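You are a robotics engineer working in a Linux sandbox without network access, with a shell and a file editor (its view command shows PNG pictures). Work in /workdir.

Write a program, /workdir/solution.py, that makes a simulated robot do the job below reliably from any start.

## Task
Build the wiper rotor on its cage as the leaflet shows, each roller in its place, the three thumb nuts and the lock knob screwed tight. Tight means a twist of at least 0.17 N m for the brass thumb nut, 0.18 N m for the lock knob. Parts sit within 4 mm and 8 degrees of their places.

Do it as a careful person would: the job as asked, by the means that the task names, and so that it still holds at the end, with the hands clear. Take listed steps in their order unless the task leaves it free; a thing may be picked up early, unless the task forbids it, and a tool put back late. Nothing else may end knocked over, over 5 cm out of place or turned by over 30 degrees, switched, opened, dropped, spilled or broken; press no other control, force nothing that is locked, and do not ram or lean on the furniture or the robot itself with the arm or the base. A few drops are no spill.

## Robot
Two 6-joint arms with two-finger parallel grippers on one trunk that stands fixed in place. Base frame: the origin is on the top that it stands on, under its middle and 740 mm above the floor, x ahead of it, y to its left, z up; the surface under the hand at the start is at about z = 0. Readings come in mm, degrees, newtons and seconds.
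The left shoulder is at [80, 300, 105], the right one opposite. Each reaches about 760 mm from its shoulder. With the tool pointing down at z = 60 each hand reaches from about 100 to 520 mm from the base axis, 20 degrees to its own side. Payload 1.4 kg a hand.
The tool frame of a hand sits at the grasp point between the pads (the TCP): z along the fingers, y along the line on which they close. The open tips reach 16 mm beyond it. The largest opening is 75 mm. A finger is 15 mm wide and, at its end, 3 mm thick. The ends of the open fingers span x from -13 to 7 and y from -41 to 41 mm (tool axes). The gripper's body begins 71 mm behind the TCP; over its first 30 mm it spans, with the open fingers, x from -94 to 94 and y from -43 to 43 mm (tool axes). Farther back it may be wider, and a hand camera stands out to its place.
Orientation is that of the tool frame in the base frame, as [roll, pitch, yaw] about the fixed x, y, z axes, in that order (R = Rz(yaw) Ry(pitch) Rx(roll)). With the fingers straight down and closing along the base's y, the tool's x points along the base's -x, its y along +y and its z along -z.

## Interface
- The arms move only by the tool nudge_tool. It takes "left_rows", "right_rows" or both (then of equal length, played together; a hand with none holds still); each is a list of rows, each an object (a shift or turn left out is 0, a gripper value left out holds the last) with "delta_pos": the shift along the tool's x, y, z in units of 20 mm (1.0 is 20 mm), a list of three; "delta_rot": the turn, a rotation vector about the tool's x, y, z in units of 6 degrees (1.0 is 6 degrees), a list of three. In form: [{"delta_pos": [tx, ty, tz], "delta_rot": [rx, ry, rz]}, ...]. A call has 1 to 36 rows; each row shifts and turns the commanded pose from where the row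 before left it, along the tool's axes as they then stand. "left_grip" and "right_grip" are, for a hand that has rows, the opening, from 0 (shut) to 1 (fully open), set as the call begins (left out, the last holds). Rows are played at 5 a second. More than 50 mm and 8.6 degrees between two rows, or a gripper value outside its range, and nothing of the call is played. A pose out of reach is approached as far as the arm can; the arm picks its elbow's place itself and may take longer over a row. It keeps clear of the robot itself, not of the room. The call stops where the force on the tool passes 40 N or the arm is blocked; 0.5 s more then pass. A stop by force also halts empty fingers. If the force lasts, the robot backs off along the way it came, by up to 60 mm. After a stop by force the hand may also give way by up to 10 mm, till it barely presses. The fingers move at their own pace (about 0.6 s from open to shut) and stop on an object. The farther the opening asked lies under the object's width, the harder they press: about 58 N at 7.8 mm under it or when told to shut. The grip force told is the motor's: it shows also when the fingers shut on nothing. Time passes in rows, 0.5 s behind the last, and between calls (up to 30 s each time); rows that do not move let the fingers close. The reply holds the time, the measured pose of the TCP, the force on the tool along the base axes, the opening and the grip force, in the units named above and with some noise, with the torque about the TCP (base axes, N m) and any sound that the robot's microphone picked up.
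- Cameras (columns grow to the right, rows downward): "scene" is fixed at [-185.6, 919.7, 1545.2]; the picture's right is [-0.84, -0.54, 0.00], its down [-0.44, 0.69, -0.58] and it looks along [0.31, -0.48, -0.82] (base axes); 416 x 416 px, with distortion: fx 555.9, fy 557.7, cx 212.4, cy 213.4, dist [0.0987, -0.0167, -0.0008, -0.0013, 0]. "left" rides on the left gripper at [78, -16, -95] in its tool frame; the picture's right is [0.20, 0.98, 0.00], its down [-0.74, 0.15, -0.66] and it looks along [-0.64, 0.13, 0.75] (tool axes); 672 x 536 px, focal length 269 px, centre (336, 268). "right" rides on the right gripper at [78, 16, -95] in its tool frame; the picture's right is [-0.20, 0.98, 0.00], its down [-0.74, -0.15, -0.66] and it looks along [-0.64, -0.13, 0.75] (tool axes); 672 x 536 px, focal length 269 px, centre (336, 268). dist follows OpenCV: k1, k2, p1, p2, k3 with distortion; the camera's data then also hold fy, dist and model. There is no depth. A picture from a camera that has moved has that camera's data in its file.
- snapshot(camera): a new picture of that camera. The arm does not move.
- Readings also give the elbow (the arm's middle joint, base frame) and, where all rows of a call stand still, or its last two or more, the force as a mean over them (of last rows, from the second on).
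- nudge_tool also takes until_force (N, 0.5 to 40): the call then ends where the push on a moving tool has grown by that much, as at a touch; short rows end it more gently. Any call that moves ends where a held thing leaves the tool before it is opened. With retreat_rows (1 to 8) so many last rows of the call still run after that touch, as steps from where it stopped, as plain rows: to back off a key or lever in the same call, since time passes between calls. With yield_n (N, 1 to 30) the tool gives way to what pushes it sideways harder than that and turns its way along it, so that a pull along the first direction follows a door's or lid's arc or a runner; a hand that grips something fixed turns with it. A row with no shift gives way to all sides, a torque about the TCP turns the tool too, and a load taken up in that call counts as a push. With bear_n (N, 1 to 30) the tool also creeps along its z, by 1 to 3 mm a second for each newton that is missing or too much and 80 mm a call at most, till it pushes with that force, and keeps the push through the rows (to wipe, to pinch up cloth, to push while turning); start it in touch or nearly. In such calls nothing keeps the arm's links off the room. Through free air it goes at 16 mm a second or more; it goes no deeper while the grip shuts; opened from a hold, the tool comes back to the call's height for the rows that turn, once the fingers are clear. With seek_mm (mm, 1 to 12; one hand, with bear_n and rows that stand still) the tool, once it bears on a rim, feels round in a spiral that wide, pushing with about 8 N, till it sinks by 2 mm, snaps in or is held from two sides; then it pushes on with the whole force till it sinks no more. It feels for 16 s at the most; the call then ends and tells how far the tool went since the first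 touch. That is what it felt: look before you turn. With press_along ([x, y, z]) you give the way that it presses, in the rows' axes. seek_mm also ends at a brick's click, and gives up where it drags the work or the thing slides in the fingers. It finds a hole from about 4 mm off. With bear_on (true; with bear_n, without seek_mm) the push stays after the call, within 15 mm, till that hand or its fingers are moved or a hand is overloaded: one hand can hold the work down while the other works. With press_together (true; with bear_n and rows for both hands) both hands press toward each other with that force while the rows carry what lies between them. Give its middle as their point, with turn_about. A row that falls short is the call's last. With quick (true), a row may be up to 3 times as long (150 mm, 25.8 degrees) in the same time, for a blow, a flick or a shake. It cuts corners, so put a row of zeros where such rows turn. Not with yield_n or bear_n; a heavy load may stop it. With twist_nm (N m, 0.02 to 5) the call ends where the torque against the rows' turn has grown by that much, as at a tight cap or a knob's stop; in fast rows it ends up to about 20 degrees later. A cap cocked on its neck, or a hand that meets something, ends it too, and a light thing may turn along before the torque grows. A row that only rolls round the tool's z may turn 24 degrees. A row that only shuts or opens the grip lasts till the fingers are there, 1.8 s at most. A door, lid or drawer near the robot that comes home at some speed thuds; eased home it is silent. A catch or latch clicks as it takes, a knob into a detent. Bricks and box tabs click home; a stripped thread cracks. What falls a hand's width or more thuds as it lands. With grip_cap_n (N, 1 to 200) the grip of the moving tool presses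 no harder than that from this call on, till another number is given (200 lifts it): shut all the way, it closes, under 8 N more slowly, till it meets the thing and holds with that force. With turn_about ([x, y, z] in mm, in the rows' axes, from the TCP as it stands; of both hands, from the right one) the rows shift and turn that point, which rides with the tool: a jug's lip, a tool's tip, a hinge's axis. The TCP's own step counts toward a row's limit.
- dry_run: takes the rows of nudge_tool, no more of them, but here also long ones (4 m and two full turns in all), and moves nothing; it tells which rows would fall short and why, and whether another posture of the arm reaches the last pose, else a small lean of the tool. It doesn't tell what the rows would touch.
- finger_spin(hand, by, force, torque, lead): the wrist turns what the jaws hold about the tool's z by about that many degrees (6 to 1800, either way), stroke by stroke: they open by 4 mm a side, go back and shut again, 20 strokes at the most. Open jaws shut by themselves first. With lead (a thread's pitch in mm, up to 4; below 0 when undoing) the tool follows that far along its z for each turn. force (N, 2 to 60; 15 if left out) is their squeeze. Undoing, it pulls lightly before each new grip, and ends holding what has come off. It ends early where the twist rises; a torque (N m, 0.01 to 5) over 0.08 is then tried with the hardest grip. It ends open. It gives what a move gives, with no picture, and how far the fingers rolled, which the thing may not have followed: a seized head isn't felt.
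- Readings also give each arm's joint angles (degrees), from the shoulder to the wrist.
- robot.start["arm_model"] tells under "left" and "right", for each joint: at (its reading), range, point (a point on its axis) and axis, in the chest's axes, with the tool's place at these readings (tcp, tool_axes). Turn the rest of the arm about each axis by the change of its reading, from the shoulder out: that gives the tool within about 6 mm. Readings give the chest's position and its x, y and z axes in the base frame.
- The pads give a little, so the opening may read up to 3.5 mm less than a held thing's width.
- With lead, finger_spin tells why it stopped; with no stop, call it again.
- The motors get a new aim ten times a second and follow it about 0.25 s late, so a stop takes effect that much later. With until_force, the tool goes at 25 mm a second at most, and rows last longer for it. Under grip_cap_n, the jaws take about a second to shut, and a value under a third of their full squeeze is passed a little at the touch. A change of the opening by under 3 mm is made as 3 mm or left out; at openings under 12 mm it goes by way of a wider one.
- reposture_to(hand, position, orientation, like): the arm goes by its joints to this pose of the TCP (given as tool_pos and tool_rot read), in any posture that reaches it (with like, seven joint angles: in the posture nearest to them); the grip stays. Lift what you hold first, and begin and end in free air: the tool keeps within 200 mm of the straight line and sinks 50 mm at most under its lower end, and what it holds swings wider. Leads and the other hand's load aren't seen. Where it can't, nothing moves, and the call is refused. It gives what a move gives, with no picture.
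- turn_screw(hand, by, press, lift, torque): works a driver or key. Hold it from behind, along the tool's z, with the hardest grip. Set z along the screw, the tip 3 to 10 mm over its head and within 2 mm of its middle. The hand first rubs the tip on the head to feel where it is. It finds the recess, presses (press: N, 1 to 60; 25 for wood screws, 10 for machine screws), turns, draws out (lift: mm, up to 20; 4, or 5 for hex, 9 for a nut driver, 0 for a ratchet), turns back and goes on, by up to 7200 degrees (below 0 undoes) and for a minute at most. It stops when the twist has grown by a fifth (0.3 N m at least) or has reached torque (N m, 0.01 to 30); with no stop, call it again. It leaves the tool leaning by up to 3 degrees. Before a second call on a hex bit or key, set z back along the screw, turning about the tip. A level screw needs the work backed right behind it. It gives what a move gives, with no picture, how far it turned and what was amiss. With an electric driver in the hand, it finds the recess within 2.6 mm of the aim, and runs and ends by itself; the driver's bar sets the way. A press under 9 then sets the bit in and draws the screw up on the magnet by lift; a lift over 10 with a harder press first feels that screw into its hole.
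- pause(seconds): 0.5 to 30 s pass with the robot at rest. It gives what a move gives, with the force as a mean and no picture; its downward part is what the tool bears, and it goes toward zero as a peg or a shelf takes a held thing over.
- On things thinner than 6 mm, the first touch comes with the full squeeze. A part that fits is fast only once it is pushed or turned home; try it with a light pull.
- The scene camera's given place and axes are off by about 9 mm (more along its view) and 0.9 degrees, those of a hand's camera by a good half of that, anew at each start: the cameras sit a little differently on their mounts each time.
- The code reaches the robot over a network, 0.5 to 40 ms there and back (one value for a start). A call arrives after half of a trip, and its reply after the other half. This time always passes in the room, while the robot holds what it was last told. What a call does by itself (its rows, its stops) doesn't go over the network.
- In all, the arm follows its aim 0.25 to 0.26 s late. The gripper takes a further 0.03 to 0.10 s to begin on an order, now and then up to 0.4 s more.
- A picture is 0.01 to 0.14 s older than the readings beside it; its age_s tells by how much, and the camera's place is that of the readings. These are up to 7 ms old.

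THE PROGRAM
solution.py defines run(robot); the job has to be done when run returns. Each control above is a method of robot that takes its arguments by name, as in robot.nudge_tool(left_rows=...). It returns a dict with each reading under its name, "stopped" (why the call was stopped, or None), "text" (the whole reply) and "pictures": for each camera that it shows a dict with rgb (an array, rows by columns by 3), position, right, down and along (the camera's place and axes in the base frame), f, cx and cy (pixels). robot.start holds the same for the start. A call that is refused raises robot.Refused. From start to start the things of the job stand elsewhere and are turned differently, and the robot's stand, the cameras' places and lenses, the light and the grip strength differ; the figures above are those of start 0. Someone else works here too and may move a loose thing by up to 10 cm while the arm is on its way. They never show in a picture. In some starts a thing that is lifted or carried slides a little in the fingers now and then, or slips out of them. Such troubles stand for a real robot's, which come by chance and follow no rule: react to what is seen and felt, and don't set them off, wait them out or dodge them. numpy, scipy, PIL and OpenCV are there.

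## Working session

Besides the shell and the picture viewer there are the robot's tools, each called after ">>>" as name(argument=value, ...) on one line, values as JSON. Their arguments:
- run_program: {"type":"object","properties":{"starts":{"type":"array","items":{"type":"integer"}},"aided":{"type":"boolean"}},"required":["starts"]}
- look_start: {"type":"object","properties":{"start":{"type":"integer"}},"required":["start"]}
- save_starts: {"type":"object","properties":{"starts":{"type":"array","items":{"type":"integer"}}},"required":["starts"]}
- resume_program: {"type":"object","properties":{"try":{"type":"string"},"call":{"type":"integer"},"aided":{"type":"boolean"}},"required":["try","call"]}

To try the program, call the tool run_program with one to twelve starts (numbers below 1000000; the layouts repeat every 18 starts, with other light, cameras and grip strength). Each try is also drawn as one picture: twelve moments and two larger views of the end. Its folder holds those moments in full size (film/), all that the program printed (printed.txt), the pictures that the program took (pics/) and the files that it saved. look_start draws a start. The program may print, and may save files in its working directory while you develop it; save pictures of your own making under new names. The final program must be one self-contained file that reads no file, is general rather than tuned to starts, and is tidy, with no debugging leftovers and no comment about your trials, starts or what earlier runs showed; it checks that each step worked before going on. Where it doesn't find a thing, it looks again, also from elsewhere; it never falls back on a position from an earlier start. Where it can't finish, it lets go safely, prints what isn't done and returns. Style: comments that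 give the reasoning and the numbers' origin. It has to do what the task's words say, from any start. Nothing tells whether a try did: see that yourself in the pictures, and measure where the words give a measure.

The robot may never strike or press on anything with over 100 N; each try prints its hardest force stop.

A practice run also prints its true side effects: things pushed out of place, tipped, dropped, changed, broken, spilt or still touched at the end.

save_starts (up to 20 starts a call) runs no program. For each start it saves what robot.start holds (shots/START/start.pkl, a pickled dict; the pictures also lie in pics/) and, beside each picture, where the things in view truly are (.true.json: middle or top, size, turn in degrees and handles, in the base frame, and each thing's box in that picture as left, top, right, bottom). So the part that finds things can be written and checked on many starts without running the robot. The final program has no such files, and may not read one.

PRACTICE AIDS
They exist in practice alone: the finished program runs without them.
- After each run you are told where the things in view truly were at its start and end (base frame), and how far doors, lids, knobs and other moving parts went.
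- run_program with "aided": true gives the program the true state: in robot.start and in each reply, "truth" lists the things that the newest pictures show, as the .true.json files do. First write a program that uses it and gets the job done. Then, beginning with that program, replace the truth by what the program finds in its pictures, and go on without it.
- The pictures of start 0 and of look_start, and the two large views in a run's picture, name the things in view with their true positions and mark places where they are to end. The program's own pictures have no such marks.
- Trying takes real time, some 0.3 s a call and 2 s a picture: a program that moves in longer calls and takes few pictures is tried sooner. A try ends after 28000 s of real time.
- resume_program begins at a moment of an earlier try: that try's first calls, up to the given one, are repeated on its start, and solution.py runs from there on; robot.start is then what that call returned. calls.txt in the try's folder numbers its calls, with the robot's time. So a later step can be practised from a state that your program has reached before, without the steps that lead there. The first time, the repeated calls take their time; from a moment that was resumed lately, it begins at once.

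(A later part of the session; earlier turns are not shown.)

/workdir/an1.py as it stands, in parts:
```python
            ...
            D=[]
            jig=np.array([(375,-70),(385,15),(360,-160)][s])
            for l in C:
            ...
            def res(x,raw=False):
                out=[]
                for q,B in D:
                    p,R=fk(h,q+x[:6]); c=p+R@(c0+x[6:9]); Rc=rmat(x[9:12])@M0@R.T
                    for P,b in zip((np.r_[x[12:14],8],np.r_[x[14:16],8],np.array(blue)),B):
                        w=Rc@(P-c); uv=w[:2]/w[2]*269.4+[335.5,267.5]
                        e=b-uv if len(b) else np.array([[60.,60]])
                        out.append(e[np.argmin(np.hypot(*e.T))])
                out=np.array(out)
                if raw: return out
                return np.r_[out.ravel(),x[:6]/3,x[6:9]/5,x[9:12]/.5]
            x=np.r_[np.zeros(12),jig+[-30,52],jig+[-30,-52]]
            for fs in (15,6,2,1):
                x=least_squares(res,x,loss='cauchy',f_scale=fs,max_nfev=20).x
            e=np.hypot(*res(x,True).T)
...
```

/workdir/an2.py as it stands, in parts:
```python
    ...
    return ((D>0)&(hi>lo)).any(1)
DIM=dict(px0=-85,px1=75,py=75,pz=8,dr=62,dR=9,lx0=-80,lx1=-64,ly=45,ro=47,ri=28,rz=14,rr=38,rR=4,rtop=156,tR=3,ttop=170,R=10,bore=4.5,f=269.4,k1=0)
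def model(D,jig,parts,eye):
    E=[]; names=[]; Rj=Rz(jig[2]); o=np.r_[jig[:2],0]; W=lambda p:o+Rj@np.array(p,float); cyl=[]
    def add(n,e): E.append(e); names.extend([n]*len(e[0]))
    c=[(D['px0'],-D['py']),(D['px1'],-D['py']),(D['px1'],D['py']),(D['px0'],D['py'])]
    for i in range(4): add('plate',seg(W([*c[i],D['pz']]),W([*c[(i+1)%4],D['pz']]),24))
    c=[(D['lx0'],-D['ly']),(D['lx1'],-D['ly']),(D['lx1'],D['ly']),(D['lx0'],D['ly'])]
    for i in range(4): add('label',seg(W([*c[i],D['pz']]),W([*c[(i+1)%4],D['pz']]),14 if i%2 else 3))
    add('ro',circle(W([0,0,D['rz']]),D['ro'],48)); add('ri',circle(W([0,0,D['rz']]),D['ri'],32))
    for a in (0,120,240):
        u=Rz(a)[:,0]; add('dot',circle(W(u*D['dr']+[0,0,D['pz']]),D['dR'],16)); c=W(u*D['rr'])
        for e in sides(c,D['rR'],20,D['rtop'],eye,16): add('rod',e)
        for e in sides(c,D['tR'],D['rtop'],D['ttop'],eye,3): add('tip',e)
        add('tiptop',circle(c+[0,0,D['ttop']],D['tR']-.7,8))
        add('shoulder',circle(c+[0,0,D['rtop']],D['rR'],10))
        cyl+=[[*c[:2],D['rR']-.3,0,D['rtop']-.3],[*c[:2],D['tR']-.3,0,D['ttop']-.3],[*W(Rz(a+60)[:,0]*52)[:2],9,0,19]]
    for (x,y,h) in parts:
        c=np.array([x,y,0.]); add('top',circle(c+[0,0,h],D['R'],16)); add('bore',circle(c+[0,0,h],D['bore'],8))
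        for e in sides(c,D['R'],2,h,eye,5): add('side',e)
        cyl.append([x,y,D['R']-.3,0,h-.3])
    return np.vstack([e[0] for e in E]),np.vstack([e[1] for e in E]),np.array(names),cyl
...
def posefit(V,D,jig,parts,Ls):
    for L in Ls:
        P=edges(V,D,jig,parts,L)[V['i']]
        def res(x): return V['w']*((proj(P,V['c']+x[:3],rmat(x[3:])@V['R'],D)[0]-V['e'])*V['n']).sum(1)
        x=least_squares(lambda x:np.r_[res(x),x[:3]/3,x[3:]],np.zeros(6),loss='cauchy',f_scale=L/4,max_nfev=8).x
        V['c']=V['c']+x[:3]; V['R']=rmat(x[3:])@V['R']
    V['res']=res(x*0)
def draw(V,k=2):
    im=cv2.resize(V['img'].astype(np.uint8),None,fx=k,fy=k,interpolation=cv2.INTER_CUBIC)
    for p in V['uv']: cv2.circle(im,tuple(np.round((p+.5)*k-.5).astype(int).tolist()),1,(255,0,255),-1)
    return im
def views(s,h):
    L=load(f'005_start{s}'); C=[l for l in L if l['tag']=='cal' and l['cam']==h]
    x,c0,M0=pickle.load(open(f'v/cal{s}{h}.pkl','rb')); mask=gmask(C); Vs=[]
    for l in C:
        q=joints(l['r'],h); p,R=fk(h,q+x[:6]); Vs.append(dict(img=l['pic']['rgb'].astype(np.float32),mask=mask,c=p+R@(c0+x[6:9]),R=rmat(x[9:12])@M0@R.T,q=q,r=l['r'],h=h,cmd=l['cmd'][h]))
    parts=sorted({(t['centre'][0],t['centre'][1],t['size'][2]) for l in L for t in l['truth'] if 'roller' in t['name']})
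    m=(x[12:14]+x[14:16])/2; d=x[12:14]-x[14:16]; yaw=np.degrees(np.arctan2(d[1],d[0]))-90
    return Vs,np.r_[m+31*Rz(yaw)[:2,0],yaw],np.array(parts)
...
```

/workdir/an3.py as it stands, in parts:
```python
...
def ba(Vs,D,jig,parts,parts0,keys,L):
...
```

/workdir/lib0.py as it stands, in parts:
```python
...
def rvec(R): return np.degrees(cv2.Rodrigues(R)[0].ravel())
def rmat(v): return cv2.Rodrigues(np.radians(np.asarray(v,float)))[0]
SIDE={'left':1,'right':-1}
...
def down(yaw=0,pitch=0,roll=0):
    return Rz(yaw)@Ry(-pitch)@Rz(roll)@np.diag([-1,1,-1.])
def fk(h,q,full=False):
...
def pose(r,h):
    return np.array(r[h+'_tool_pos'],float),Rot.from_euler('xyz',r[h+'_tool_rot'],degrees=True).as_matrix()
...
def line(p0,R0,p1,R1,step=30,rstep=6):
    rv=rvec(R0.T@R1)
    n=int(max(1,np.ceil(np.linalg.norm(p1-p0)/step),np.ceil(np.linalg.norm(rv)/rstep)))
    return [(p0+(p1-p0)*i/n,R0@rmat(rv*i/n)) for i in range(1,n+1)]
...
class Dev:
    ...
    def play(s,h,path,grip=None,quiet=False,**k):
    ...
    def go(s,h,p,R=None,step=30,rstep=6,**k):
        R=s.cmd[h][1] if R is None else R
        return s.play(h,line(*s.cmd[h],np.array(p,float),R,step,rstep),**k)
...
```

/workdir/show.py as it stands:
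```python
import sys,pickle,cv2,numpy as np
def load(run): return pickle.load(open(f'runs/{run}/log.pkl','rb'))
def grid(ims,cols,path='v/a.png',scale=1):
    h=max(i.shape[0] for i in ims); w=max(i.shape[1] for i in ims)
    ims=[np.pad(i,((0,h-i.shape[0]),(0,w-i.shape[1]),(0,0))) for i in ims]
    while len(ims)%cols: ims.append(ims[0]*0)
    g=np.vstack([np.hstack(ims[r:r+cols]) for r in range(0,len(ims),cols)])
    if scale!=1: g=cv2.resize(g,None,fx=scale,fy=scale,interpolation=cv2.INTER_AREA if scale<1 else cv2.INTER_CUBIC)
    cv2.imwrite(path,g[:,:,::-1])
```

View /workdir/v/a.png

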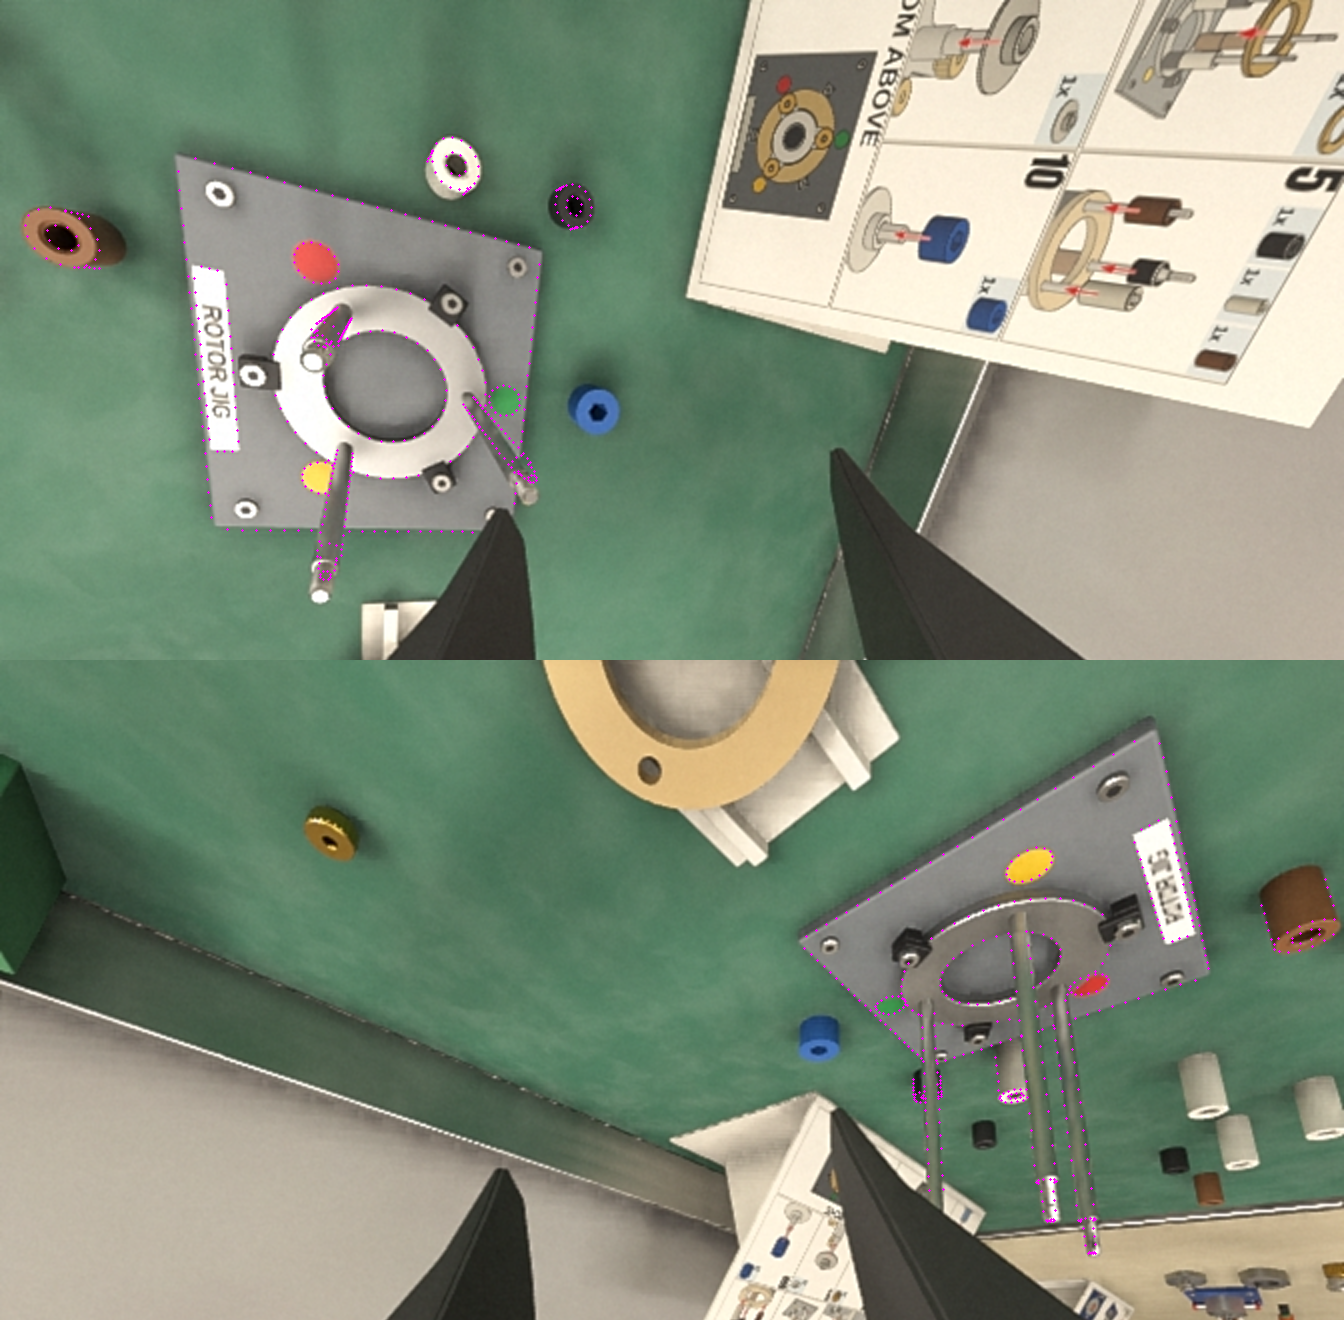

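```bash
cd /workdir; export OMP_NUM_THREADS=1 OPENBLAS_NUM_THREADS=1; sed -i "s/add('dot',circle(W(u\*D\['dr'\]+\[0,0,D\['pz'\]\])/add('dot',circle(W(u*D['dr']+[D['dx%d'%a],D['dy%d'%a],D['pz']])/; s/^DIM=dict(/DIM=dict(dx0=0,dy0=0,dx120=0,dy120=0,dx240=0,dy240=0,/" an2.py
python3 - <<'EOF'
from an1 import *
L=load('005_start2'); h='right'
EOF
sed -i 's/(360,-160)\]\[s\]/(378,-176)][s]/' an1.py; python3 an1.py | tail -2
cat > an4.py <<'EOF'
from an3 import *
s=int(sys.argv[1])
for h in ('right','left'):
    D=dict(DIM); D.update(px0=-79.3,px1=74,py=84.5,pz=10,lx0=-77.2,lx1=-65.8,ly=42,rr=38.5,ttop=178,rtop=160,ro=49.6,ri=28.7,rz=18,bore=4.5)
    if h=='left': D.update(Dr)
    Vs,jig,parts=views(s,h); parts0=parts.copy()
    if h=='left': jig=jr.copy(); D['f']=269.4; D['k1']=0
    keys=[k for k in D if k not in ('f','k1','dr','rR','tR')] if h=='right' else []
    if h=='right': jig[:2]+={0:(1,-4.5)}.get(s,(0,0))
    for V in Vs: posefit(V,D,jig,parts,(8,6,4))
    for L in (6,6,5,5,4,4,3,3,2,2,2,2,1.5,1.5):
        r,n=ba(Vs,D,jig,parts,parts0,keys if L>3 else keys+['f','k1'],L)
    print(s,h,np.median(abs(r)),jig,{k:round(float(v),2 if k!='k1' else 4) for k,v in D.items() if k in keys+['f','k1']})
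    print({str(k):round(float(np.median(abs(r[n==k]))),2) for k in set(n)})
    print(np.array([V['rms'] for V in Vs]))
    if s==0 and h=='right': grid([draw(Vs[i])[:660] for i in (3,10)],1)
    Dr=D; jr=jig
    pickle.dump([{k:V[k] for k in ('c','R','q','r','cov','rms','cmd')} for V in Vs],open(f'v/poses{s}{h}.pkl','wb'))
EOF
(python3 an4.py 0 > v/o0 &  python3 an4.py 1 >v/o1; wait; python3 an4.py 2 > v/o2); cat v/o0 v/o1 v/o2
```

```text
2 right [ 77.6  16.3 -95.2] [ -38.8    0.1    0.9   -1.7    0.7    1.    -3.9   -0.5   -8.8    0.4   -0.2   -0.2  396.1 -337.1  328.9 -420.8] med [ 0.7  4.1 84.9] 107.28796971649525
2 left [ 77.7 -16.2 -95. ] [   0.1    0.1    0.3    0.3    0.1    2.4   -0.3    1.2    2.5    0.2   -0.     0.1  346.6 -122.4  349.  -232. ] med [ 1.  84.9 84.9] 109.6690824928957
0 right 0.18329479832708903 [375.02 -70.47  -0.04] {'dx0': 0.65, 'dy0': 0.86, 'dx120': 0.26, 'dy120': 1.13, 'dx240': 0.14, 'dy240': 0.49, 'px0': -79.71, 'px1': 74.42, 'py': 84.8, 'pz': 10.13, 'dR': 8.93, 'lx0': -77.58, 'lx1': -66.1, 'ly': 42.38, 'ro': 49.84, 'ri': 28.78, 'rz': 18.13, 'rr': 39.95, 'rtop': 158.31, 'ttop': 174.73, 'R': 9.94, 'bore': 4.26, 'f': 268.6, 'k1': -0.0019}
{'shoulder': 0.59, 'ri': 0.17, 'tiptop': 0.42, 'bore': 0.25, 'side': 0.13, 'plate': 0.1, 'top': 0.2, 'tip': 0.35, 'label': 0.19, 'dot': 0.31, 'rod': 0.21, 'ro': 0.17}
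[0.21 0.18 0.14 0.27 0.17 0.14 0.13 0.13 0.15 0.2  0.16 0.32 0.18 0.23 0.22 0.22 0.38 0.15 0.17 0.14 0.22 0.18 0.16 0.16 0.17 0.19 0.16 0.18 0.16 0.21 0.22 0.21 0.23 0.19 0.17 0.21 0.22 0.19 0.18
 0.2  0.15 0.21 0.27 0.16 0.21 0.17 0.16 0.18]
0 left 0.20819765525477213 [375.04 -70.52   0.07] {'f': 269.18, 'k1': 0.0006}
{'shoulder': 0.53, 'ri': 0.14, 'tiptop': 0.32, 'bore': 0.41, 'side': 0.14, 'plate': 0.15, 'top': 0.2, 'tip': 0.29, 'label': 0.16, 'dot': 0.52, 'rod': 0.19, 'ro': 0.15}
[0.26 0.23 0.2  0.27 0.26 0.16 0.17 0.17 0.23 0.25 0.22 0.15 0.23 0.21 0.21 0.19 0.25 0.23 0.18 0.2 ]
1 right 0.16118802500501614 [374.68  29.69  -0.04] {'dx0': 0.99, 'dy0': 0.8, 'dx120': 0.25, 'dy120': 1.55, 'dx240': 0.22, 'dy240': 0.58, 'px0': -79.7, 'px1': 74.32, 'py': 84.81, 'pz': 10.05, 'dR': 9.06, 'lx0': -77.33, 'lx1': -66.15, 'ly': 43.15, 'ro': 49.89, 'ri': 28.86, 'rz': 18.04, 'rr': 39.99, 'rtop': 157.14, 'ttop': 174.66, 'R': 9.9, 'bore': 4.41, 'f': 269.15, 'k1': -0.0005}
{'tip': 0.32, 'top': 0.2, 'rod': 0.18, 'bore': 0.34, 'shoulder': 0.47, 'ro': 0.16, 'ri': 0.13, 'tiptop': 0.35, 'side': 0.09, 'dot': 0.22, 'plate': 0.11, 'label': 0.15}
[0.16 0.18 0.14 0.14 0.13 0.14 0.16 0.15 0.14 0.25 0.2  0.15 0.13 0.15 0.15 0.16 0.16 0.23 0.17 0.17 0.16 0.11 0.1  0.1  0.12 0.16 0.19 0.21 0.16 0.12 0.15 0.14 0.16 0.2  0.1  0.15 0.16 0.13 0.14
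 0.13 0.17 0.36 0.22 0.24 0.19 0.27 0.31 0.34]
1 left 0.20910446497699287 [374.89  29.75  -0.06] {'f': 269.33, 'k1': -0.0009}
{'tip': 0.24, 'top': 0.21, 'rod': 0.22, 'bore': 0.3, 'shoulder': 0.52, 'ro': 0.14, 'ri': 0.11, 'tiptop': 0.37, 'side': 0.19, 'dot': 0.71, 'plate': 0.14, 'label': 0.2}
[0.23 0.18 0.21 0.23 0.19 0.22 0.2  0.21 0.22 0.23 0.23 0.23 0.24 0.2  0.2  0.2  0.18 0.23 0.22 0.16]
2 right 0.1518334412798422 [ 382.37 -407.06  -40.5 ] {'dx0': 1.65, 'dy0': 0.34, 'dx120': -0.61, 'dy120': 1.67, 'dx240': -0.6, 'dy240': -1.25, 'px0': -81.26, 'px1': 75.54, 'py': 86.15, 'pz': 5.84, 'dR': 9.12, 'lx0': -79.03, 'lx1': -67.52, 'ly': 43.03, 'ro': 50.73, 'ri': 29.53, 'rz': 13.57, 'rr': 40.76, 'rtop': 153.72, 'ttop': 172.7, 'R': 5.54, 'bore': 0.43, 'f': 268.17, 'k1': -0.0022}
{'rod': 0.19, 'tip': 0.27, 'top': 0.53, 'ri': 0.11, 'side': 0.51, 'plate': 0.11, 'ro': 0.14, 'tiptop': 0.4, 'bore': 0.5, 'label': 0.13, 'shoulder': 0.23, 'dot': 0.19}
[0.16 0.16 0.18 0.16 0.16 0.17 0.16 0.18 0.14 0.21 0.12 0.16 0.17 0.17 0.15 0.17 0.15 0.14 0.13 0.15 0.11 0.14 0.14 0.13 0.18 0.18 0.16 0.16 0.15 0.14 0.13 0.13 0.18 0.14 0.13 0.13 0.14 0.19 0.18
 0.2  0.13 0.13 0.16 0.14 0.12 0.12 0.15 0.14]
2 left 0.5006336775807038 [ 383.72 -410.24  -41.07] {'f': 271.36, 'k1': 0.0011}
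{'rod': 0.55, 'tip': 0.44, 'top': 0.54, 'ri': 0.6, 'side': 0.34, 'plate': 0.63, 'ro': 0.67, 'bore': 0.51, 'tiptop': 0.37, 'label': 0.58, 'shoulder': 0.6, 'dot': 0.68}
[0.54 0.51 0.41 0.56 0.44 0.54 0.46 0.49 0.54 0.49 0.44 0.51 0.45 0.32 0.28 0.43 0.47 0.56 0.58 0.61]
```

```bash
cd /workdir; export OMP_NUM_THREADS=1 OPENBLAS_NUM_THREADS=1
sed -i "s/return np.r_\[out.ravel(),x\[:6\]\/3/return np.r_[out.ravel(),x[0]*3,x[:6]\/3/" an1.py; python3 an1.py | tail -2;  python3 an4.py 2 | grep -v "^{" | cut -c1-400
cat > an5.py <<'EOF'
from an1 import *
np.set_printoptions(precision=2)
def grav(h,q):
    p,R,P,Rs=fk(h,q,True); s=SIDE[h]
    ms=[(1.2,(P[1]+P[2])/2),(1.0,(P[2]+P[3])/2),(.45,(P[3]+P[4])/2),(.4,P[4]),(.7,p+R@[-40,0,-90])]
    ax=[np.array([0,0,-s]),Rs[0][:,1],Rs[0][:,1],Rs[0][:,1],s*Rs[3][:,2],-s*Rs[4][:,0]]; pt=[P[0],P[1],P[2],P[3],P[4],P[4]]
    first=[0,0,1,2,3,4]
    return np.array([sum(ax[j]@np.cross(c-pt[j],[0,0,-9.81*m]) for m,c in ms[first[j]:])/1000 for j in range(6)])
def perr(h,q,V,c0,M0):
    p,R=fk(h,q); return np.r_[p+R@c0-V['c'],rvec(M0@R.T@V['R'].T)]
if __name__=='__main__':
  for s in (0,1,2):
    for h in ('right','left'):
        Vs=pickle.load(open(f'v/poses{s}{h}.pkl','rb')); x0,c0,M0=pickle.load(open(f'v/cal{s}{h}.pkl','rb'))
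        for V in Vs: V['g']=grav(h,V['q']); V['W']=np.linalg.cholesky(np.linalg.inv(4*V['cov']+np.diag([.3]*3+[.02]*3))).T
        def res(x): return np.r_[np.concatenate([V['W']@perr(h,V['q']+x[:6]+x[12:]*V['g'],V,c0+x[6:9],rmat(x[9:12])@M0) for V in Vs]),x[:6]/3,x[6:9]/5,x[9:12]/.5,x[12:]/2]
        x=least_squares(res,np.zeros(18),loss='soft_l1').x; print(s,h,x)
        E=[]
        for i,V in enumerate(Vs):
            f=lambda y:V['W']@perr(h,V['q']+x[:6]+x[12:]*V['g']+y,V,c0+x[6:9],rmat(x[9:12])@M0)
            y=least_squares(lambda y:np.r_[f(y),y/2],np.zeros(6)).x; E.append(y)
            if s==1 and h=='right': print(i,y,'g',V['g'][1:],'dq',(V['q']-Vs[i-1]['q']).round(0).astype(int),'%.2f'%V['rms'])
        print('  sd',np.std(E,0))
EOF
python3 an5.py
```

```text
2 right [ 77.6  16.3 -95.2] [ -38.7    0.1    0.9   -1.7    0.7    1.    -3.9   -0.5   -8.8    0.4   -0.2   -0.2  396.1 -337.1  328.9 -420.7] med [ 0.7  4.1 84.9] 107.28802042226049
2 left [ 77.7 -16.2 -95. ] [   0.     0.1    0.3    0.3    0.1    2.4   -0.2    1.3    2.5    0.2   -0.     0.1  346.8 -122.3  349.2 -232. ] med [ 0.9 84.9 84.9] 109.713408435711
2 right 0.1515921397560982 [ 382.57 -407.08  -40.47] {'dx0': 1.66, 'dy0': 0.34, 'dx120': -0.62, 'dy120': 1.68, 'dx240': -0.61, 'dy240': -1.25, 'px0': -81.27, 'px1': 75.54, 'py': 86.16, 'pz': 5.84, 'dR': 9.12, 'lx0': -79.04, 'lx1': -67.53, 'ly': 43.03, 'ro': 50.73, 'ri': 29.53, 'rz': 13.57, 'rr': 40.76, 'rtop': 153.72, 'ttop': 172.71, 'R': 5.54, 'bore': 0.36, 'f': 268.17, 'k1': -0.0022}
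[0.16 0.16 0.18 0.17 0.15 0.17 0.16 0.18 0.14 0.21 0.12 0.16 0.17 0.17 0.15 0.17 0.16 0.14 0.13 0.15 0.11 0.14 0.14 0.13 0.18 0.18 0.16 0.15 0.16 0.14 0.14 0.13 0.18 0.14 0.13 0.13 0.14 0.19 0.18
 0.2  0.13 0.12 0.16 0.14 0.12 0.12 0.15 0.14]
2 left 0.5019139341274204 [ 383.25 -409.73  -40.44] {'f': 270.84, 'k1': -0.0004}
[0.49 0.51 0.39 0.54 0.53 0.51 0.5  0.49 0.55 0.44 0.45 0.52 0.51 0.52 0.33 0.48 0.47 0.53 0.56 0.59]
0 right [-1.84  3.33 -4.41  4.51 -1.76  1.18 -3.49  0.29 17.57  0.46 -0.07 -0.08  0.   -0.17  0.24  0.39  0.03 -1.6 ]
  sd [0.56 0.47 0.75 0.62 0.38 0.55]
0 left [ 0.69 -0.07  0.61 -0.17  2.15  1.46 -2.1   5.73  4.1   0.67  0.28  0.53  0.    0.01 -0.11  0.34 -0.15  0.38]
  sd [0.23 0.13 0.22 0.16 0.21 0.17]
1 right [ 0.21  0.33 -1.53  1.15  1.66  0.69 -5.92 -2.07  5.98  0.93 -0.42 -0.48  0.    0.    0.19  0.26  0.3   0.19]
0 [-0.35 -0.22  0.13  0.03 -0.11 -0.26] g [4.94 5.52 0.84 0.07 0.01] dq [ 30 -25   2   3  34  13] 0.16
1 [-0.14  0.03  0.25 -0.06 -0.21 -0.25] g [1.81 5.48 0.67 0.3  0.  ] dq [-24 -23  27   1 -31  17] 0.18
2 [-0.28  0.06 -0.6   0.58 -0.25 -0.27] g [ 6.43  5.42  0.89 -0.03 -0.02] dq [ 38  34 -42   2  51 155] 0.14
3 [-0.03  0.17 -0.22  0.39  0.15 -0.3 ] g [ 5.05  5.12  0.31  0.36 -0.02] dq [-30  -8  16  14 -52 -88] 0.14
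4 [ 0.22  0.17 -0.3   0.24  0.07  0.08] g [ 5.33  5.28  0.26  0.28 -0.01] dq [-10   1  10  -8  11 -21] 0.13
5 [ 0.34  0.04 -0.22  0.08  0.11  0.27] g [ 5.18  5.56  0.49  0.28 -0.01] dq [ -2  -3  13 -20  -3 -12] 0.14
6 [ 0.37  0.04 -0.23  0.19  0.29  0.28] g [ 5.11  5.58  0.51  0.28 -0.01] dq [ 0 -1  1 -1  0  0] 0.16
7 [ 0.13  0.02 -0.3   0.19  0.18  0.3 ] g [ 5.14  5.56  0.49  0.29 -0.01] dq [-1  0  0  0  0 -1] 0.15
8 [-0.57  0.22 -0.13  0.13 -0.02 -0.57] g [3.23 5.06 0.14 0.18 0.01] dq [ 20 -10  -7  34  14 -83] 0.14
9 [ 0.31 -0.04  0.15 -0.42  0.05  0.38] g [3.67 5.93 0.86 0.28 0.02] dq [-28  -3  20 -52 -25  23] 0.25
10 [ 0.04  0.21 -0.25  0.06  0.07  0.08] g [3.66 5.27 0.2  0.34 0.01] dq [  5   5  -8  35   4 -22] 0.20
11 [-0.14 -0.09  0.17 -0.2   0.04  0.17] g [ 3.52  6.01  0.97  0.26 -0.02] dq [  6  -6   1 -34  -1 162] 0.15
12 [ 0.5   0.24 -0.03 -0.34 -0.08  0.26] g [ 4.6   4.65 -0.37  0.34 -0.02] dq [-19  17  -3  49   4 -40] 0.13
13 [-0.02  0.11 -0.13 -0.04  0.08  0.22] g [ 3.72  5.33  0.26  0.3  -0.01] dq [ 14 -11   1 -16   6 -28] 0.15
14 [ 0.22  0.18 -0.09 -0.02  0.05  0.11] g [ 3.7   5.35  0.28  0.29 -0.01] dq [0 0 0 0 0 0] 0.15
15 [-0.01  0.17 -0.13  0.02  0.04  0.09] g [ 3.71  5.33  0.26  0.3  -0.01] dq [ 0  0  1  0 -1 -1] 0.16
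16 [-0.28 -0.15  0.18  0.1  -0.1  -0.09] g [5.19 5.3  0.56 0.26 0.01] dq [ 11  11 -29   7   0 -89] 0.16
17 [-0.21 -0.07 -0.13  0.19  0.11 -0.24] g [ 4.71  4.97  0.53  0.13 -0.01] dq [ 15  -1  -7  10  24 200] 0.23
18 [-0.19 -0.21 -0.08  0.23 -0.05 -0.17] g [ 7.22  5.12  0.68 -0.04  0.01] dq [  14   17  -17   -7   14 -160] 0.17
19 [-0.24 -0.47  0.55 -0.32 -0.2  -0.29] g [ 7.35  5.26  0.7  -0.17  0.02] dq [ 5  0  3 -5 18 12] 0.17
20 [-0.13 -0.12  0.28 -0.01 -0.09 -0.3 ] g [ 2.63  5.49  0.78  0.15 -0.01] dq [-24 -35  39  -7 -37 150] 0.16
21 [ 0.03 -0.13  0.07 -0.06 -0.12  0.04] g [ 3.84  5.46  0.59 -0.01  0.  ] dq [  -1    9   -3    2   17 -126] 0.11
22 [ 0.18 -0.16  0.11 -0.09 -0.07  0.05] g [ 3.78  5.47  0.61 -0.01  0.01] dq [0 0 0 0 0 0] 0.10
23 [ 0.01 -0.07  0.03 -0.05 -0.04 -0.04] g [ 3.83  5.46  0.58 -0.01  0.  ] dq [0 0 0 1 0 0] 0.10
24 [ 0.16 -0.12  0.03  0.02  0.01  0.07] g [ 4.52  5.5   0.6   0.06 -0.  ] dq [-5  5 -4 -2 -7 18] 0.12
25 [-0.65  0.1  -0.04  0.14 -0.09 -0.51] g [2.45 5.61 0.62 0.16 0.  ] dq [ 16 -16  21  -6 -15 -36] 0.16
26 [-0.15  0.29 -0.1   0.05 -0.09 -0.38] g [2.97 5.61 0.55 0.31 0.01] dq [-19   4   4  -6 -22 -47] 0.19
27 [-0.18 -0.18  0.3  -0.48 -0.12 -0.13] g [ 3.07  5.85  0.78 -0.06  0.01] dq [ 20  -1   2 -10  51  82] 0.21
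28 [ 0.18  0.18 -0.3   0.26  0.17 -0.05] g [ 4.91  5.35  0.29  0.3  -0.  ] dq [-22  17 -19  22 -45 -45] 0.16
29 [-0.04  0.12 -0.21  0.1  -0.04  0.05] g [ 6.18  5.06  0.18  0.07 -0.  ] dq [  1  11 -24  18  31  74] 0.12
30 [ 0.18  0.07 -0.22  0.15  0.06  0.06] g [ 6.2   5.05  0.18  0.07 -0.  ] dq [0 0 0 0 0 0] 0.15
31 [ 0.02  0.05 -0.06 -0.01 -0.04  0.09] g [ 6.21  5.06  0.16  0.07 -0.  ] dq [0 0 1 0 0 0] 0.14
32 [-0.3  -0.06  0.13 -0.09 -0.09 -0.23] g [2.76 5.87 0.84 0.03 0.01] dq [ 20 -30  39 -36   1 -64] 0.16
33 [-0.02 -0.2   0.34 -0.31 -0.08 -0.14] g [2.82 6.01 0.96 0.06 0.  ] dq [-1 -1  2 -8 -3 33] 0.20
34 [ 0.02  0.24 -0.52  0.51  0.14 -0.12] g [ 5.93  5.04  0.12  0.26 -0.01] dq [-15  29 -38  44 -22 -14] 0.10
35 [-0.7  -0.21  0.3  -0.17 -0.28 -0.58] g [2.28 5.57 0.75 0.02 0.  ] dq [ 24 -30  26 -21  27   1] 0.15
36 [-0.28  0.1   0.06  0.19 -0.18 -0.51] g [2.25 5.55 0.66 0.27 0.  ] dq [-21   0   2   0 -35 -26] 0.16
37 [ 0.27  0.07  0.08 -0.12 -0.06  0.02] g [ 3.94  5.12  0.2   0.13 -0.01] dq [-13  16 -14  19  25  64] 0.13
38 [ 0.17  0.05  0.09 -0.18 -0.01 -0.01] g [ 3.96  5.11  0.2   0.12 -0.01] dq [0 0 0 0 0 0] 0.14
39 [-0.01  0.01  0.11 -0.19 -0.03  0.05] g [ 4.01  5.1   0.18  0.13 -0.01] dq [-1  0  0  0 -1  0] 0.13
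40 [-0.35 -0.09  0.02  0.2  -0.03 -0.17] g [5.64 5.11 0.52 0.14 0.01] dq [ 19  11 -23  -2  -5 -91] 0.17
41 [-1.54 -1.63  3.51 -1.93 -2.01 -0.68] g [ 7.92  4.94  0.74  0.1  -0.01] dq [ -6  18 -27   0  10 179] 0.36
42 [-0.04  0.18 -0.4   0.33 -0.13 -0.18] g [ 6.43  5.46  0.8  -0.17 -0.02] dq [ 28 -15  26 -14  35   7] 0.22
43 [-0.07 -0.5   0.72 -0.53 -0.23  0.02] g [ 2.26  6.1   1.16  0.09 -0.02] dq [-29 -35  45 -29 -40 -13] 0.24
44 [ 0.05 -0.08 -0.04  0.06 -0.09  0.09] g [5.39 5.85 0.93 0.15 0.02] dq [  -3   25  -26   13  -12 -197] 0.19
45 [-0.17  0.39 -0.08  0.12 -0.66 -0.25] g [8.32 5.43 0.35 0.34 0.01] dq [-11  24 -10  11 -20  13] 0.27
46 [-0.04  0.32 -0.27  0.28 -0.36 -0.12] g [8.31 5.43 0.36 0.34 0.01] dq [0 0 0 0 0 0] 0.31
47 [-0.41  0.52 -0.26  0.28 -0.49 -0.26] g [8.34 5.4  0.33 0.35 0.01] dq [ 0  0  1  0 -1 -1] 0.34
  sd [0.33 0.31 0.56 0.36 0.32 0.25]
1 left [-0.06  0.04 -0.59  0.67  0.16  0.16  3.2   4.83 -7.27  0.54 -0.58 -0.24 -0.    0.03  0.03  0.47 -0.05 -0.41]
  sd [0.12 0.14 0.22 0.19 0.13 0.08]
2 right [-39.97  -1.91   3.6   -2.79   1.13   1.13   0.61  -0.19 -14.21   0.82  -0.24  -0.26  -0.     0.12  -0.17  -0.18  -0.74   1.26]
  sd [0.78 0.42 0.53 0.42 0.49 0.68]
2 left [ 0.03  0.31 -1.12  1.33 -0.09  1.99 -0.11  4.8   6.15  0.08  0.24  0.48  0.   -0.06  0.17 -0.43  1.06  5.74]
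  sd [0.84 1.4  2.36 1.62 1.12 0.65]
```

```bash
cd /workdir; export OMP_NUM_THREADS=1 OPENBLAS_NUM_THREADS=1
sed -i "s/x=least_squares(res,x,loss='cauchy',f_scale=fs,max_nfev=20).x/x=least_squares(res,x,loss='cauchy',f_scale=fs,max_nfev=20,bounds=(np.r_[[-4]*6,x[6:]-25],np.r_[[4]*6,x[6:]+25])).x/; s/(378,-176)/(375,-170)/; s/x\[0\]\*3,//" an1.py; python3 an1.py | tail -2
sed -i "s/D.update(px0=-79.3.*/D.update(px0=-79.8,px1=74.4,py=84.9,pz=10,lx0=-77.4,lx1=-66.1,ly=42.8,rr=40,ttop=175,rtop=157.5,ro=49.9,ri=28.9,rz=18,bore=4.4,dx0=.8,dy0=.8,dx120=.25,dy120=1.3,dx240=.2,dy240=.5,R=9.95)/; s/    keys=\[k for k in D.*/    keys=[]/; s/    if h=='right': jig\[:2\].*/    jig=np.array([375,-70+100*(0,1,-1)[s],0.])/; s/keys if L>3 else keys+\['f','k1'\]/keys/; s/(6,6,5,5,4,4,3,3,2,2,2,2,1.5,1.5)/(6,6,5,5,4,4,3,3,3,3,2,2,2,2,2,2,1.5,1.5)/" an4.py
(python3 an4.py 0 > v/o0 &  python3 an4.py 1 >v/o1; wait; python3 an4.py 2 > v/o2); cat v/o0 v/o1 v/o2 | grep -v "^{" | grep -E "right|left"
cat > an6.py <<'EOF'
from an5 import *
for s in (0,1,2):
    for h in ('right','left'):
        Vs=pickle.load(open(f'v/poses{s}{h}.pkl','rb')); x0,c0,M0=pickle.load(open(f'v/cal{s}{h}.pkl','rb'))
        for i,V in enumerate(Vs):
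            V['g']=grav(h,V['q']); V['W']=np.linalg.cholesky(np.linalg.inv(4*V['cov']+np.diag([.1]*3+[.003]*3))).T
            V['d']=np.sign(V['q']-Vs[i-1]['q'])
            if i%8==6: V['d']=-np.sign([4,-3,-3,-3,5,8.])
            if i%8==7: V['d']=np.sign([4,-3,-3,-3,5,8.])
        Vs=[V for V in Vs if V['rms']<.24]; qm=np.mean([V['q'] for V in Vs],0)
        print(s,h,len(Vs))
        for name in ('const','grav','dir','scale','base','grav dir','grav dir scale','grav dir base','grav dir sgn'):
            on=np.array([k in name for k in ('grav','dir','scale','base','sgn')]).repeat(6)
            def err(x,V):
                y=np.zeros(30); y[on]=x[12:]
                p,R=fk(h,V['q']+x[:6]+y[:6]*V['g']+y[6:12]*V['d']+y[12:18]*(V['q']-qm)/100+y[24:30]*np.tanh(V['g']/.02)); B=rmat(y[21:24]); b=np.array([60,300*SIDE[h],0]); p=b+B@(p-b)+y[18:21]*3; R=B@R
                return np.r_[p+R@(c0+x[6:9])-V['c'],rvec(rmat(x[9:12])@M0@R.T@V['R'].T)]
            def res(x): return np.r_[np.concatenate([V['W']@err(x,V) for V in Vs]),x[:6]/3,x[6:9]/5,x[9:12]/.5,x[12:]/2]
            o=least_squares(res,np.zeros(12+on.sum()),loss='soft_l1',max_nfev=25); E=np.array([err(o.x,V) for V in Vs])
            print('   %-16s'%name,round(o.cost),np.median(abs(E),0)*1.48,o.x[:9] if name=='grav dir' else '',o.x[12:])
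EOF
time python3 an6.py
```

```text
2 right [ 77.6  16.3 -95.2] [  -3.3   -0.1    0.9   -1.8    0.8    0.9   -5.1   -1.6   -8.3    0.2   -0.2   -0.3  356.9 -135.1  350.5 -242.5] med [ 0.7  3.9 84.9] 107.5615557520807
2 left [ 77.7 -16.2 -95. ] [   0.1    0.1    0.3    0.3    0.1    2.4   -0.3    1.2    2.5    0.2   -0.     0.1  346.6 -122.4  349.  -232. ] med [ 1.  84.9 84.9] 109.66917525850036
0 right 0.19507255645913357 [375.11 -70.44   0.01] {'f': 269.4, 'k1': 0.0}
0 left 0.20777226392243653 [375.11 -70.65   0.07] {'f': 269.4, 'k1': 0.0}
1 right 0.16648104007510217 [374.77  29.72  -0.02] {'f': 269.4, 'k1': 0.0}
1 left 0.20848556048835756 [374.88  29.5   -0.03] {'f': 269.4, 'k1': 0.0}
2 right 0.5262413240892927 [ 375.61 -167.41    0.02] {'f': 269.4, 'k1': 0.0}
2 left 0.18916102480781255 [ 375.25 -170.33    0.07] {'f': 269.4, 'k1': 0.0}
0 right 41
   const            654 [1.95 3.47 2.8  0.21 0.24 0.22]  []
   grav             517 [1.27 2.09 1.4  0.26 0.24 0.15]  [-0.   -0.18  0.17  0.37  0.16 -1.52]
   dir              598 [1.69 2.71 2.61 0.28 0.12 0.13]  [-0.16 -0.08  0.03 -0.03 -0.04 -0.02]
   scale            503 [1.41 1.66 1.73 0.28 0.21 0.13]  [-0.78 -2.48 -0.07 -0.16 -0.58  0.04]
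   base             155 [0.37 0.64 0.66 0.12 0.19 0.11]  [ 5.13 -1.35 -0.93 -0.49 -0.27 -0.18]
   grav dir         472 [1.25 2.01 1.68 0.24 0.19 0.1 ] [-1.84  3.51 -4.22  4.47 -1.79  1.1  -3.1  -0.05 15.69] [-0.   -0.19  0.2   0.37  0.25 -6.54 -0.17  0.05 -0.05 -0.02 -0.03 -0.03]
   grav dir scale   444 [1.04 1.76 1.38 0.25 0.15 0.13]  [-0.   -0.15  0.54  0.71 -0.57 -1.62 -0.14  0.05 -0.05 -0.03 -0.01 -0.02 -0.57 -0.14  0.42  1.94 -0.97  0.11]
   grav dir base    68 [0.4  0.32 0.54 0.09 0.06 0.05]  [-0.    0.03  0.13  0.21  0.91 -3.01 -0.14  0.   -0.01  0.01 -0.01 -0.02  5.29 -1.39 -0.41 -0.32 -0.59 -0.16]
   grav dir sgn     467 [1.29 2.04 1.81 0.23 0.19 0.11]  [ 0.   -0.19  0.22  0.37  0.59 -0.15 -0.17  0.05 -0.05 -0.02 -0.04 -0.05  0.    1.01 -1.13  1.17 -0.1  -0.2 ]
0 left 15
   const            62 [0.48 0.67 0.4  0.08 0.15 0.08]  []
   grav             61 [0.44 0.77 0.41 0.08 0.15 0.09]  [-0.    0.   -0.05  0.17 -0.01 -1.14]
   dir              50 [0.78 0.49 0.44 0.14 0.12 0.06]  [-0.1   0.02 -0.   -0.03 -0.02 -0.04]
   scale            61 [0.51 0.73 0.32 0.06 0.15 0.09]  [0.1  0.11 0.1  0.32 0.05 0.04]
   base             50 [0.51 0.66 0.36 0.06 0.14 0.07]  [ 0.45 -0.35  0.01  0.05 -0.51 -0.13]
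   grav dir         48 [0.67 0.5  0.49 0.13 0.12 0.07] [ 0.62  0.11  0.59 -0.16  1.99  1.44 -1.77  5.6   3.93] [ 0.    0.   -0.12  0.4  -0.17 -0.51 -0.1   0.01 -0.01 -0.03 -0.03 -0.04]
   grav dir scale   42 [0.6  0.33 0.31 0.04 0.1  0.08]  [-0.    0.02  0.02  0.82  0.31 -0.89 -0.12  0.01 -0.01 -0.03 -0.04 -0.05  0.49  0.12  0.3   1.08  0.65 -0.04]
   grav dir base    26 [0.47 0.29 0.26 0.05 0.08 0.02]  [-0.    0.03 -0.11  0.36  0.91 -0.74 -0.11  0.    0.   -0.02 -0.01 -0.05  0.99 -0.41  0.64 -0.17 -0.94 -0.13]
   grav dir sgn     47 [0.67 0.5  0.39 0.12 0.1  0.09]  [-0.   -0.   -0.12  0.38 -0.49  0.01 -0.1   0.02 -0.01 -0.03 -0.02 -0.05  0.    0.03  0.19 -0.05  0.07 -0.07]
1 right 42
   const            250 [0.67 0.87 0.73 0.14 0.15 0.13]  []
   grav             199 [0.61 0.85 0.61 0.14 0.11 0.09]  [-0.   -0.03  0.15  0.26  0.56 -0.25]
   dir              192 [0.5  1.01 0.86 0.1  0.13 0.1 ]  [-0.13 -0.02  0.04 -0.03 -0.05 -0.03]
   scale            192 [0.62 0.73 0.64 0.13 0.07 0.12]  [-0.56 -0.83 -0.31 -0.86 -0.72 -0.07]
   base             158 [0.3  0.57 0.37 0.09 0.16 0.12]  [ 1.65  0.09 -0.71 -0.14  0.12  0.15]
   grav dir         139 [0.46 0.79 0.61 0.11 0.07 0.09] [ 0.23  0.66 -1.31  1.28  1.67  0.62 -5.48 -1.95  5.28] [-0.   -0.03  0.1   0.34  0.61 -3.06 -0.14 -0.    0.    0.01 -0.03 -0.05]
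   grav dir scale   129 [0.36 0.61 0.64 0.11 0.05 0.09]  [ -0.    -0.16   0.26   0.4    0.49 -10.98  -0.13  -0.     0.01   0.01  -0.03  -0.03  -0.46   1.68  -0.01   0.35  -0.21  -0.17]
   grav dir base    59 [0.24 0.25 0.36 0.06 0.05 0.07]  [-0.    0.03  0.06  0.37  1.02 -0.68 -0.13 -0.01  0.   -0.   -0.03 -0.03  1.79  0.23 -0.33  0.2  -0.31  0.13]
   grav dir sgn     136 [0.45 0.84 0.59 0.12 0.07 0.08]  [ 0.   -0.04  0.11  0.33  0.42  0.16 -0.15  0.    0.    0.01 -0.03 -0.05  0.    0.2  -0.4   0.03  0.06 -0.1 ]
1 left 19
   const            107 [0.75 0.65 0.48 0.12 0.19 0.1 ]  []
   grav             79 [0.53 0.73 0.4  0.12 0.09 0.1 ]  [-0.    0.02  0.02  0.48  0.   -0.78]
   dir              87 [0.66 0.47 0.5  0.1  0.11 0.12]  [-0.08  0.02  0.   -0.01  0.05  0.04]
   scale            89 [0.84 0.66 0.69 0.1  0.1  0.13]  [-0.31 -0.42 -0.7  -0.99  0.09  0.1 ]
   base             86 [0.6  0.61 0.58 0.07 0.14 0.13]  [ 0.98  0.16 -0.67  0.   -0.4  -0.06]
   grav dir         56 [0.31 0.57 0.39 0.12 0.09 0.11] [-0.08  0.2  -0.35  0.79  0.05  0.15  3.64  4.79 -7.46] [-0.    0.02 -0.05  0.46  0.62 -1.98 -0.08  0.02  0.03 -0.01  0.06  0.03]
   grav dir scale   50 [0.31 0.48 0.34 0.1  0.06 0.08]  [ 0.    0.07 -0.02  0.65  1.14  0.52 -0.08  0.03  0.03 -0.03  0.06  0.02  0.   -0.38  0.4   1.04  0.49  0.1 ]
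   grav dir base    38 [0.33 0.38 0.31 0.05 0.04 0.05]  [ 0.    0.04 -0.03  0.49  0.94 -2.45 -0.11  0.01  0.02 -0.01 -0.    0.    1.    0.14  0.16 -0.09 -0.6  -0.03]
   grav dir sgn     54 [0.35 0.55 0.38 0.11 0.1  0.09]  [-0.    0.01 -0.05  0.31  0.6   0.32 -0.09  0.02  0.02 -0.    0.05  0.03  0.    0.07 -0.09  0.07  0.   -0.09]
2 right 0
numpy/_core/fromnumeric.py:3860: RuntimeWarning: Mean of empty slice.
  return _methods._mean(a, axis=axis, dtype=dtype,
numpy/_core/_methods.py:144: RuntimeWarning: invalid value encountered in scalar divide
  ret = ret.dtype.type(ret / rcount)
Traceback (most recent call last):
  File "/workdir/an6.py", line 19, in <module>
    o=least_squares(res,np.zeros(12+on.sum()),loss='soft_l1',max_nfev=25); E=np.array([err(o.x,V) for V in Vs])
  File "/workdir/an6.py", line 18, in res
    def res(x): return np.r_[np.concatenate([V['W']@err(x,V) for V in Vs]),x[:6]/3,x[6:9]/5,x[9:12]/.5,x[12:]/2]
                             ~~~~~~~~~~~~~~^^^^^^^^^^^^^^^^^^^^^^^^^^^^^^^
ValueError: need at least one array to concatenate

real	0m52.758s
user	0m52.709s
sys	0m0.040s
```

```bash
cd /workdir; cat > exp.py <<'EOF'
def run(robot):
    d=Dev(robot); h='right'
    d.go(h,[390,-300,145],down(0,3),quiet=True)
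    d.go(h,[400,-420,200],down(-10,30),quiet=True)
    def show(r,p0): print('  %.1f'%r['t'],pose(r,h)[0]-p0,np.array(r[h+'_contact_force']),end='')
    for ax in range(3):
        p0=d.cmd[h][0].copy(); print('axis',ax); out=[]
        for k in (0,.5,1,1.5,2,3,4,3.5,3,2.5,2,1,0,-1,0):
            r=d.go(h,p0+np.eye(3)[ax]*k,quiet=True); out.append((k,*(pose(r,h)[0]-p0)))
        print(np.array(out).T)
    r=d.go(h,[430,-420,60],down(-10,30),grip=0)
    r=d.go(h,[430,-420,0],step=1.5,until_force=5); print(r['text'])
    p0=pose(r,h)[0]; d.cmd[h]=pose(r,h)
    for k in (0,0,-1,-2,-4,-6,-8,-6,-4,-2,0,2,4,6,10,20):
        r=d.play(h,line(*d.cmd[h],p0+[0,0,k],d.cmd[h][1])+[(p0+[0,0,k],d.cmd[h][1])]*2,quiet=True); print(k,pose(r,h)[0]-p0,r[h+'_mean force'])
    r=d.go(h,p0+[0,0,6]); R=d.cmd[h][1]
    r=robot.nudge_tool(right_rows=[{}]*10,bear_n=6,press_along=[float(v) for v in R.T@[0,0,-1]]); print([l for l in r['text'].split('\n') if not l.startswith('left')])
    r=robot.nudge_tool(right_rows=[{}]*3); print(pose(r,h)[0]-p0,r[h+'_mean force'])
    d.cmd[h]=pose(r,h); d.go(h,p0+[0,0,50])
    r=robot.dry_run(right_rows=[{'delta_pos':[0,0,-1]}]); print(r)
EOF
cat lib0.py exp.py > solution.py
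```

```text
(no output)
```

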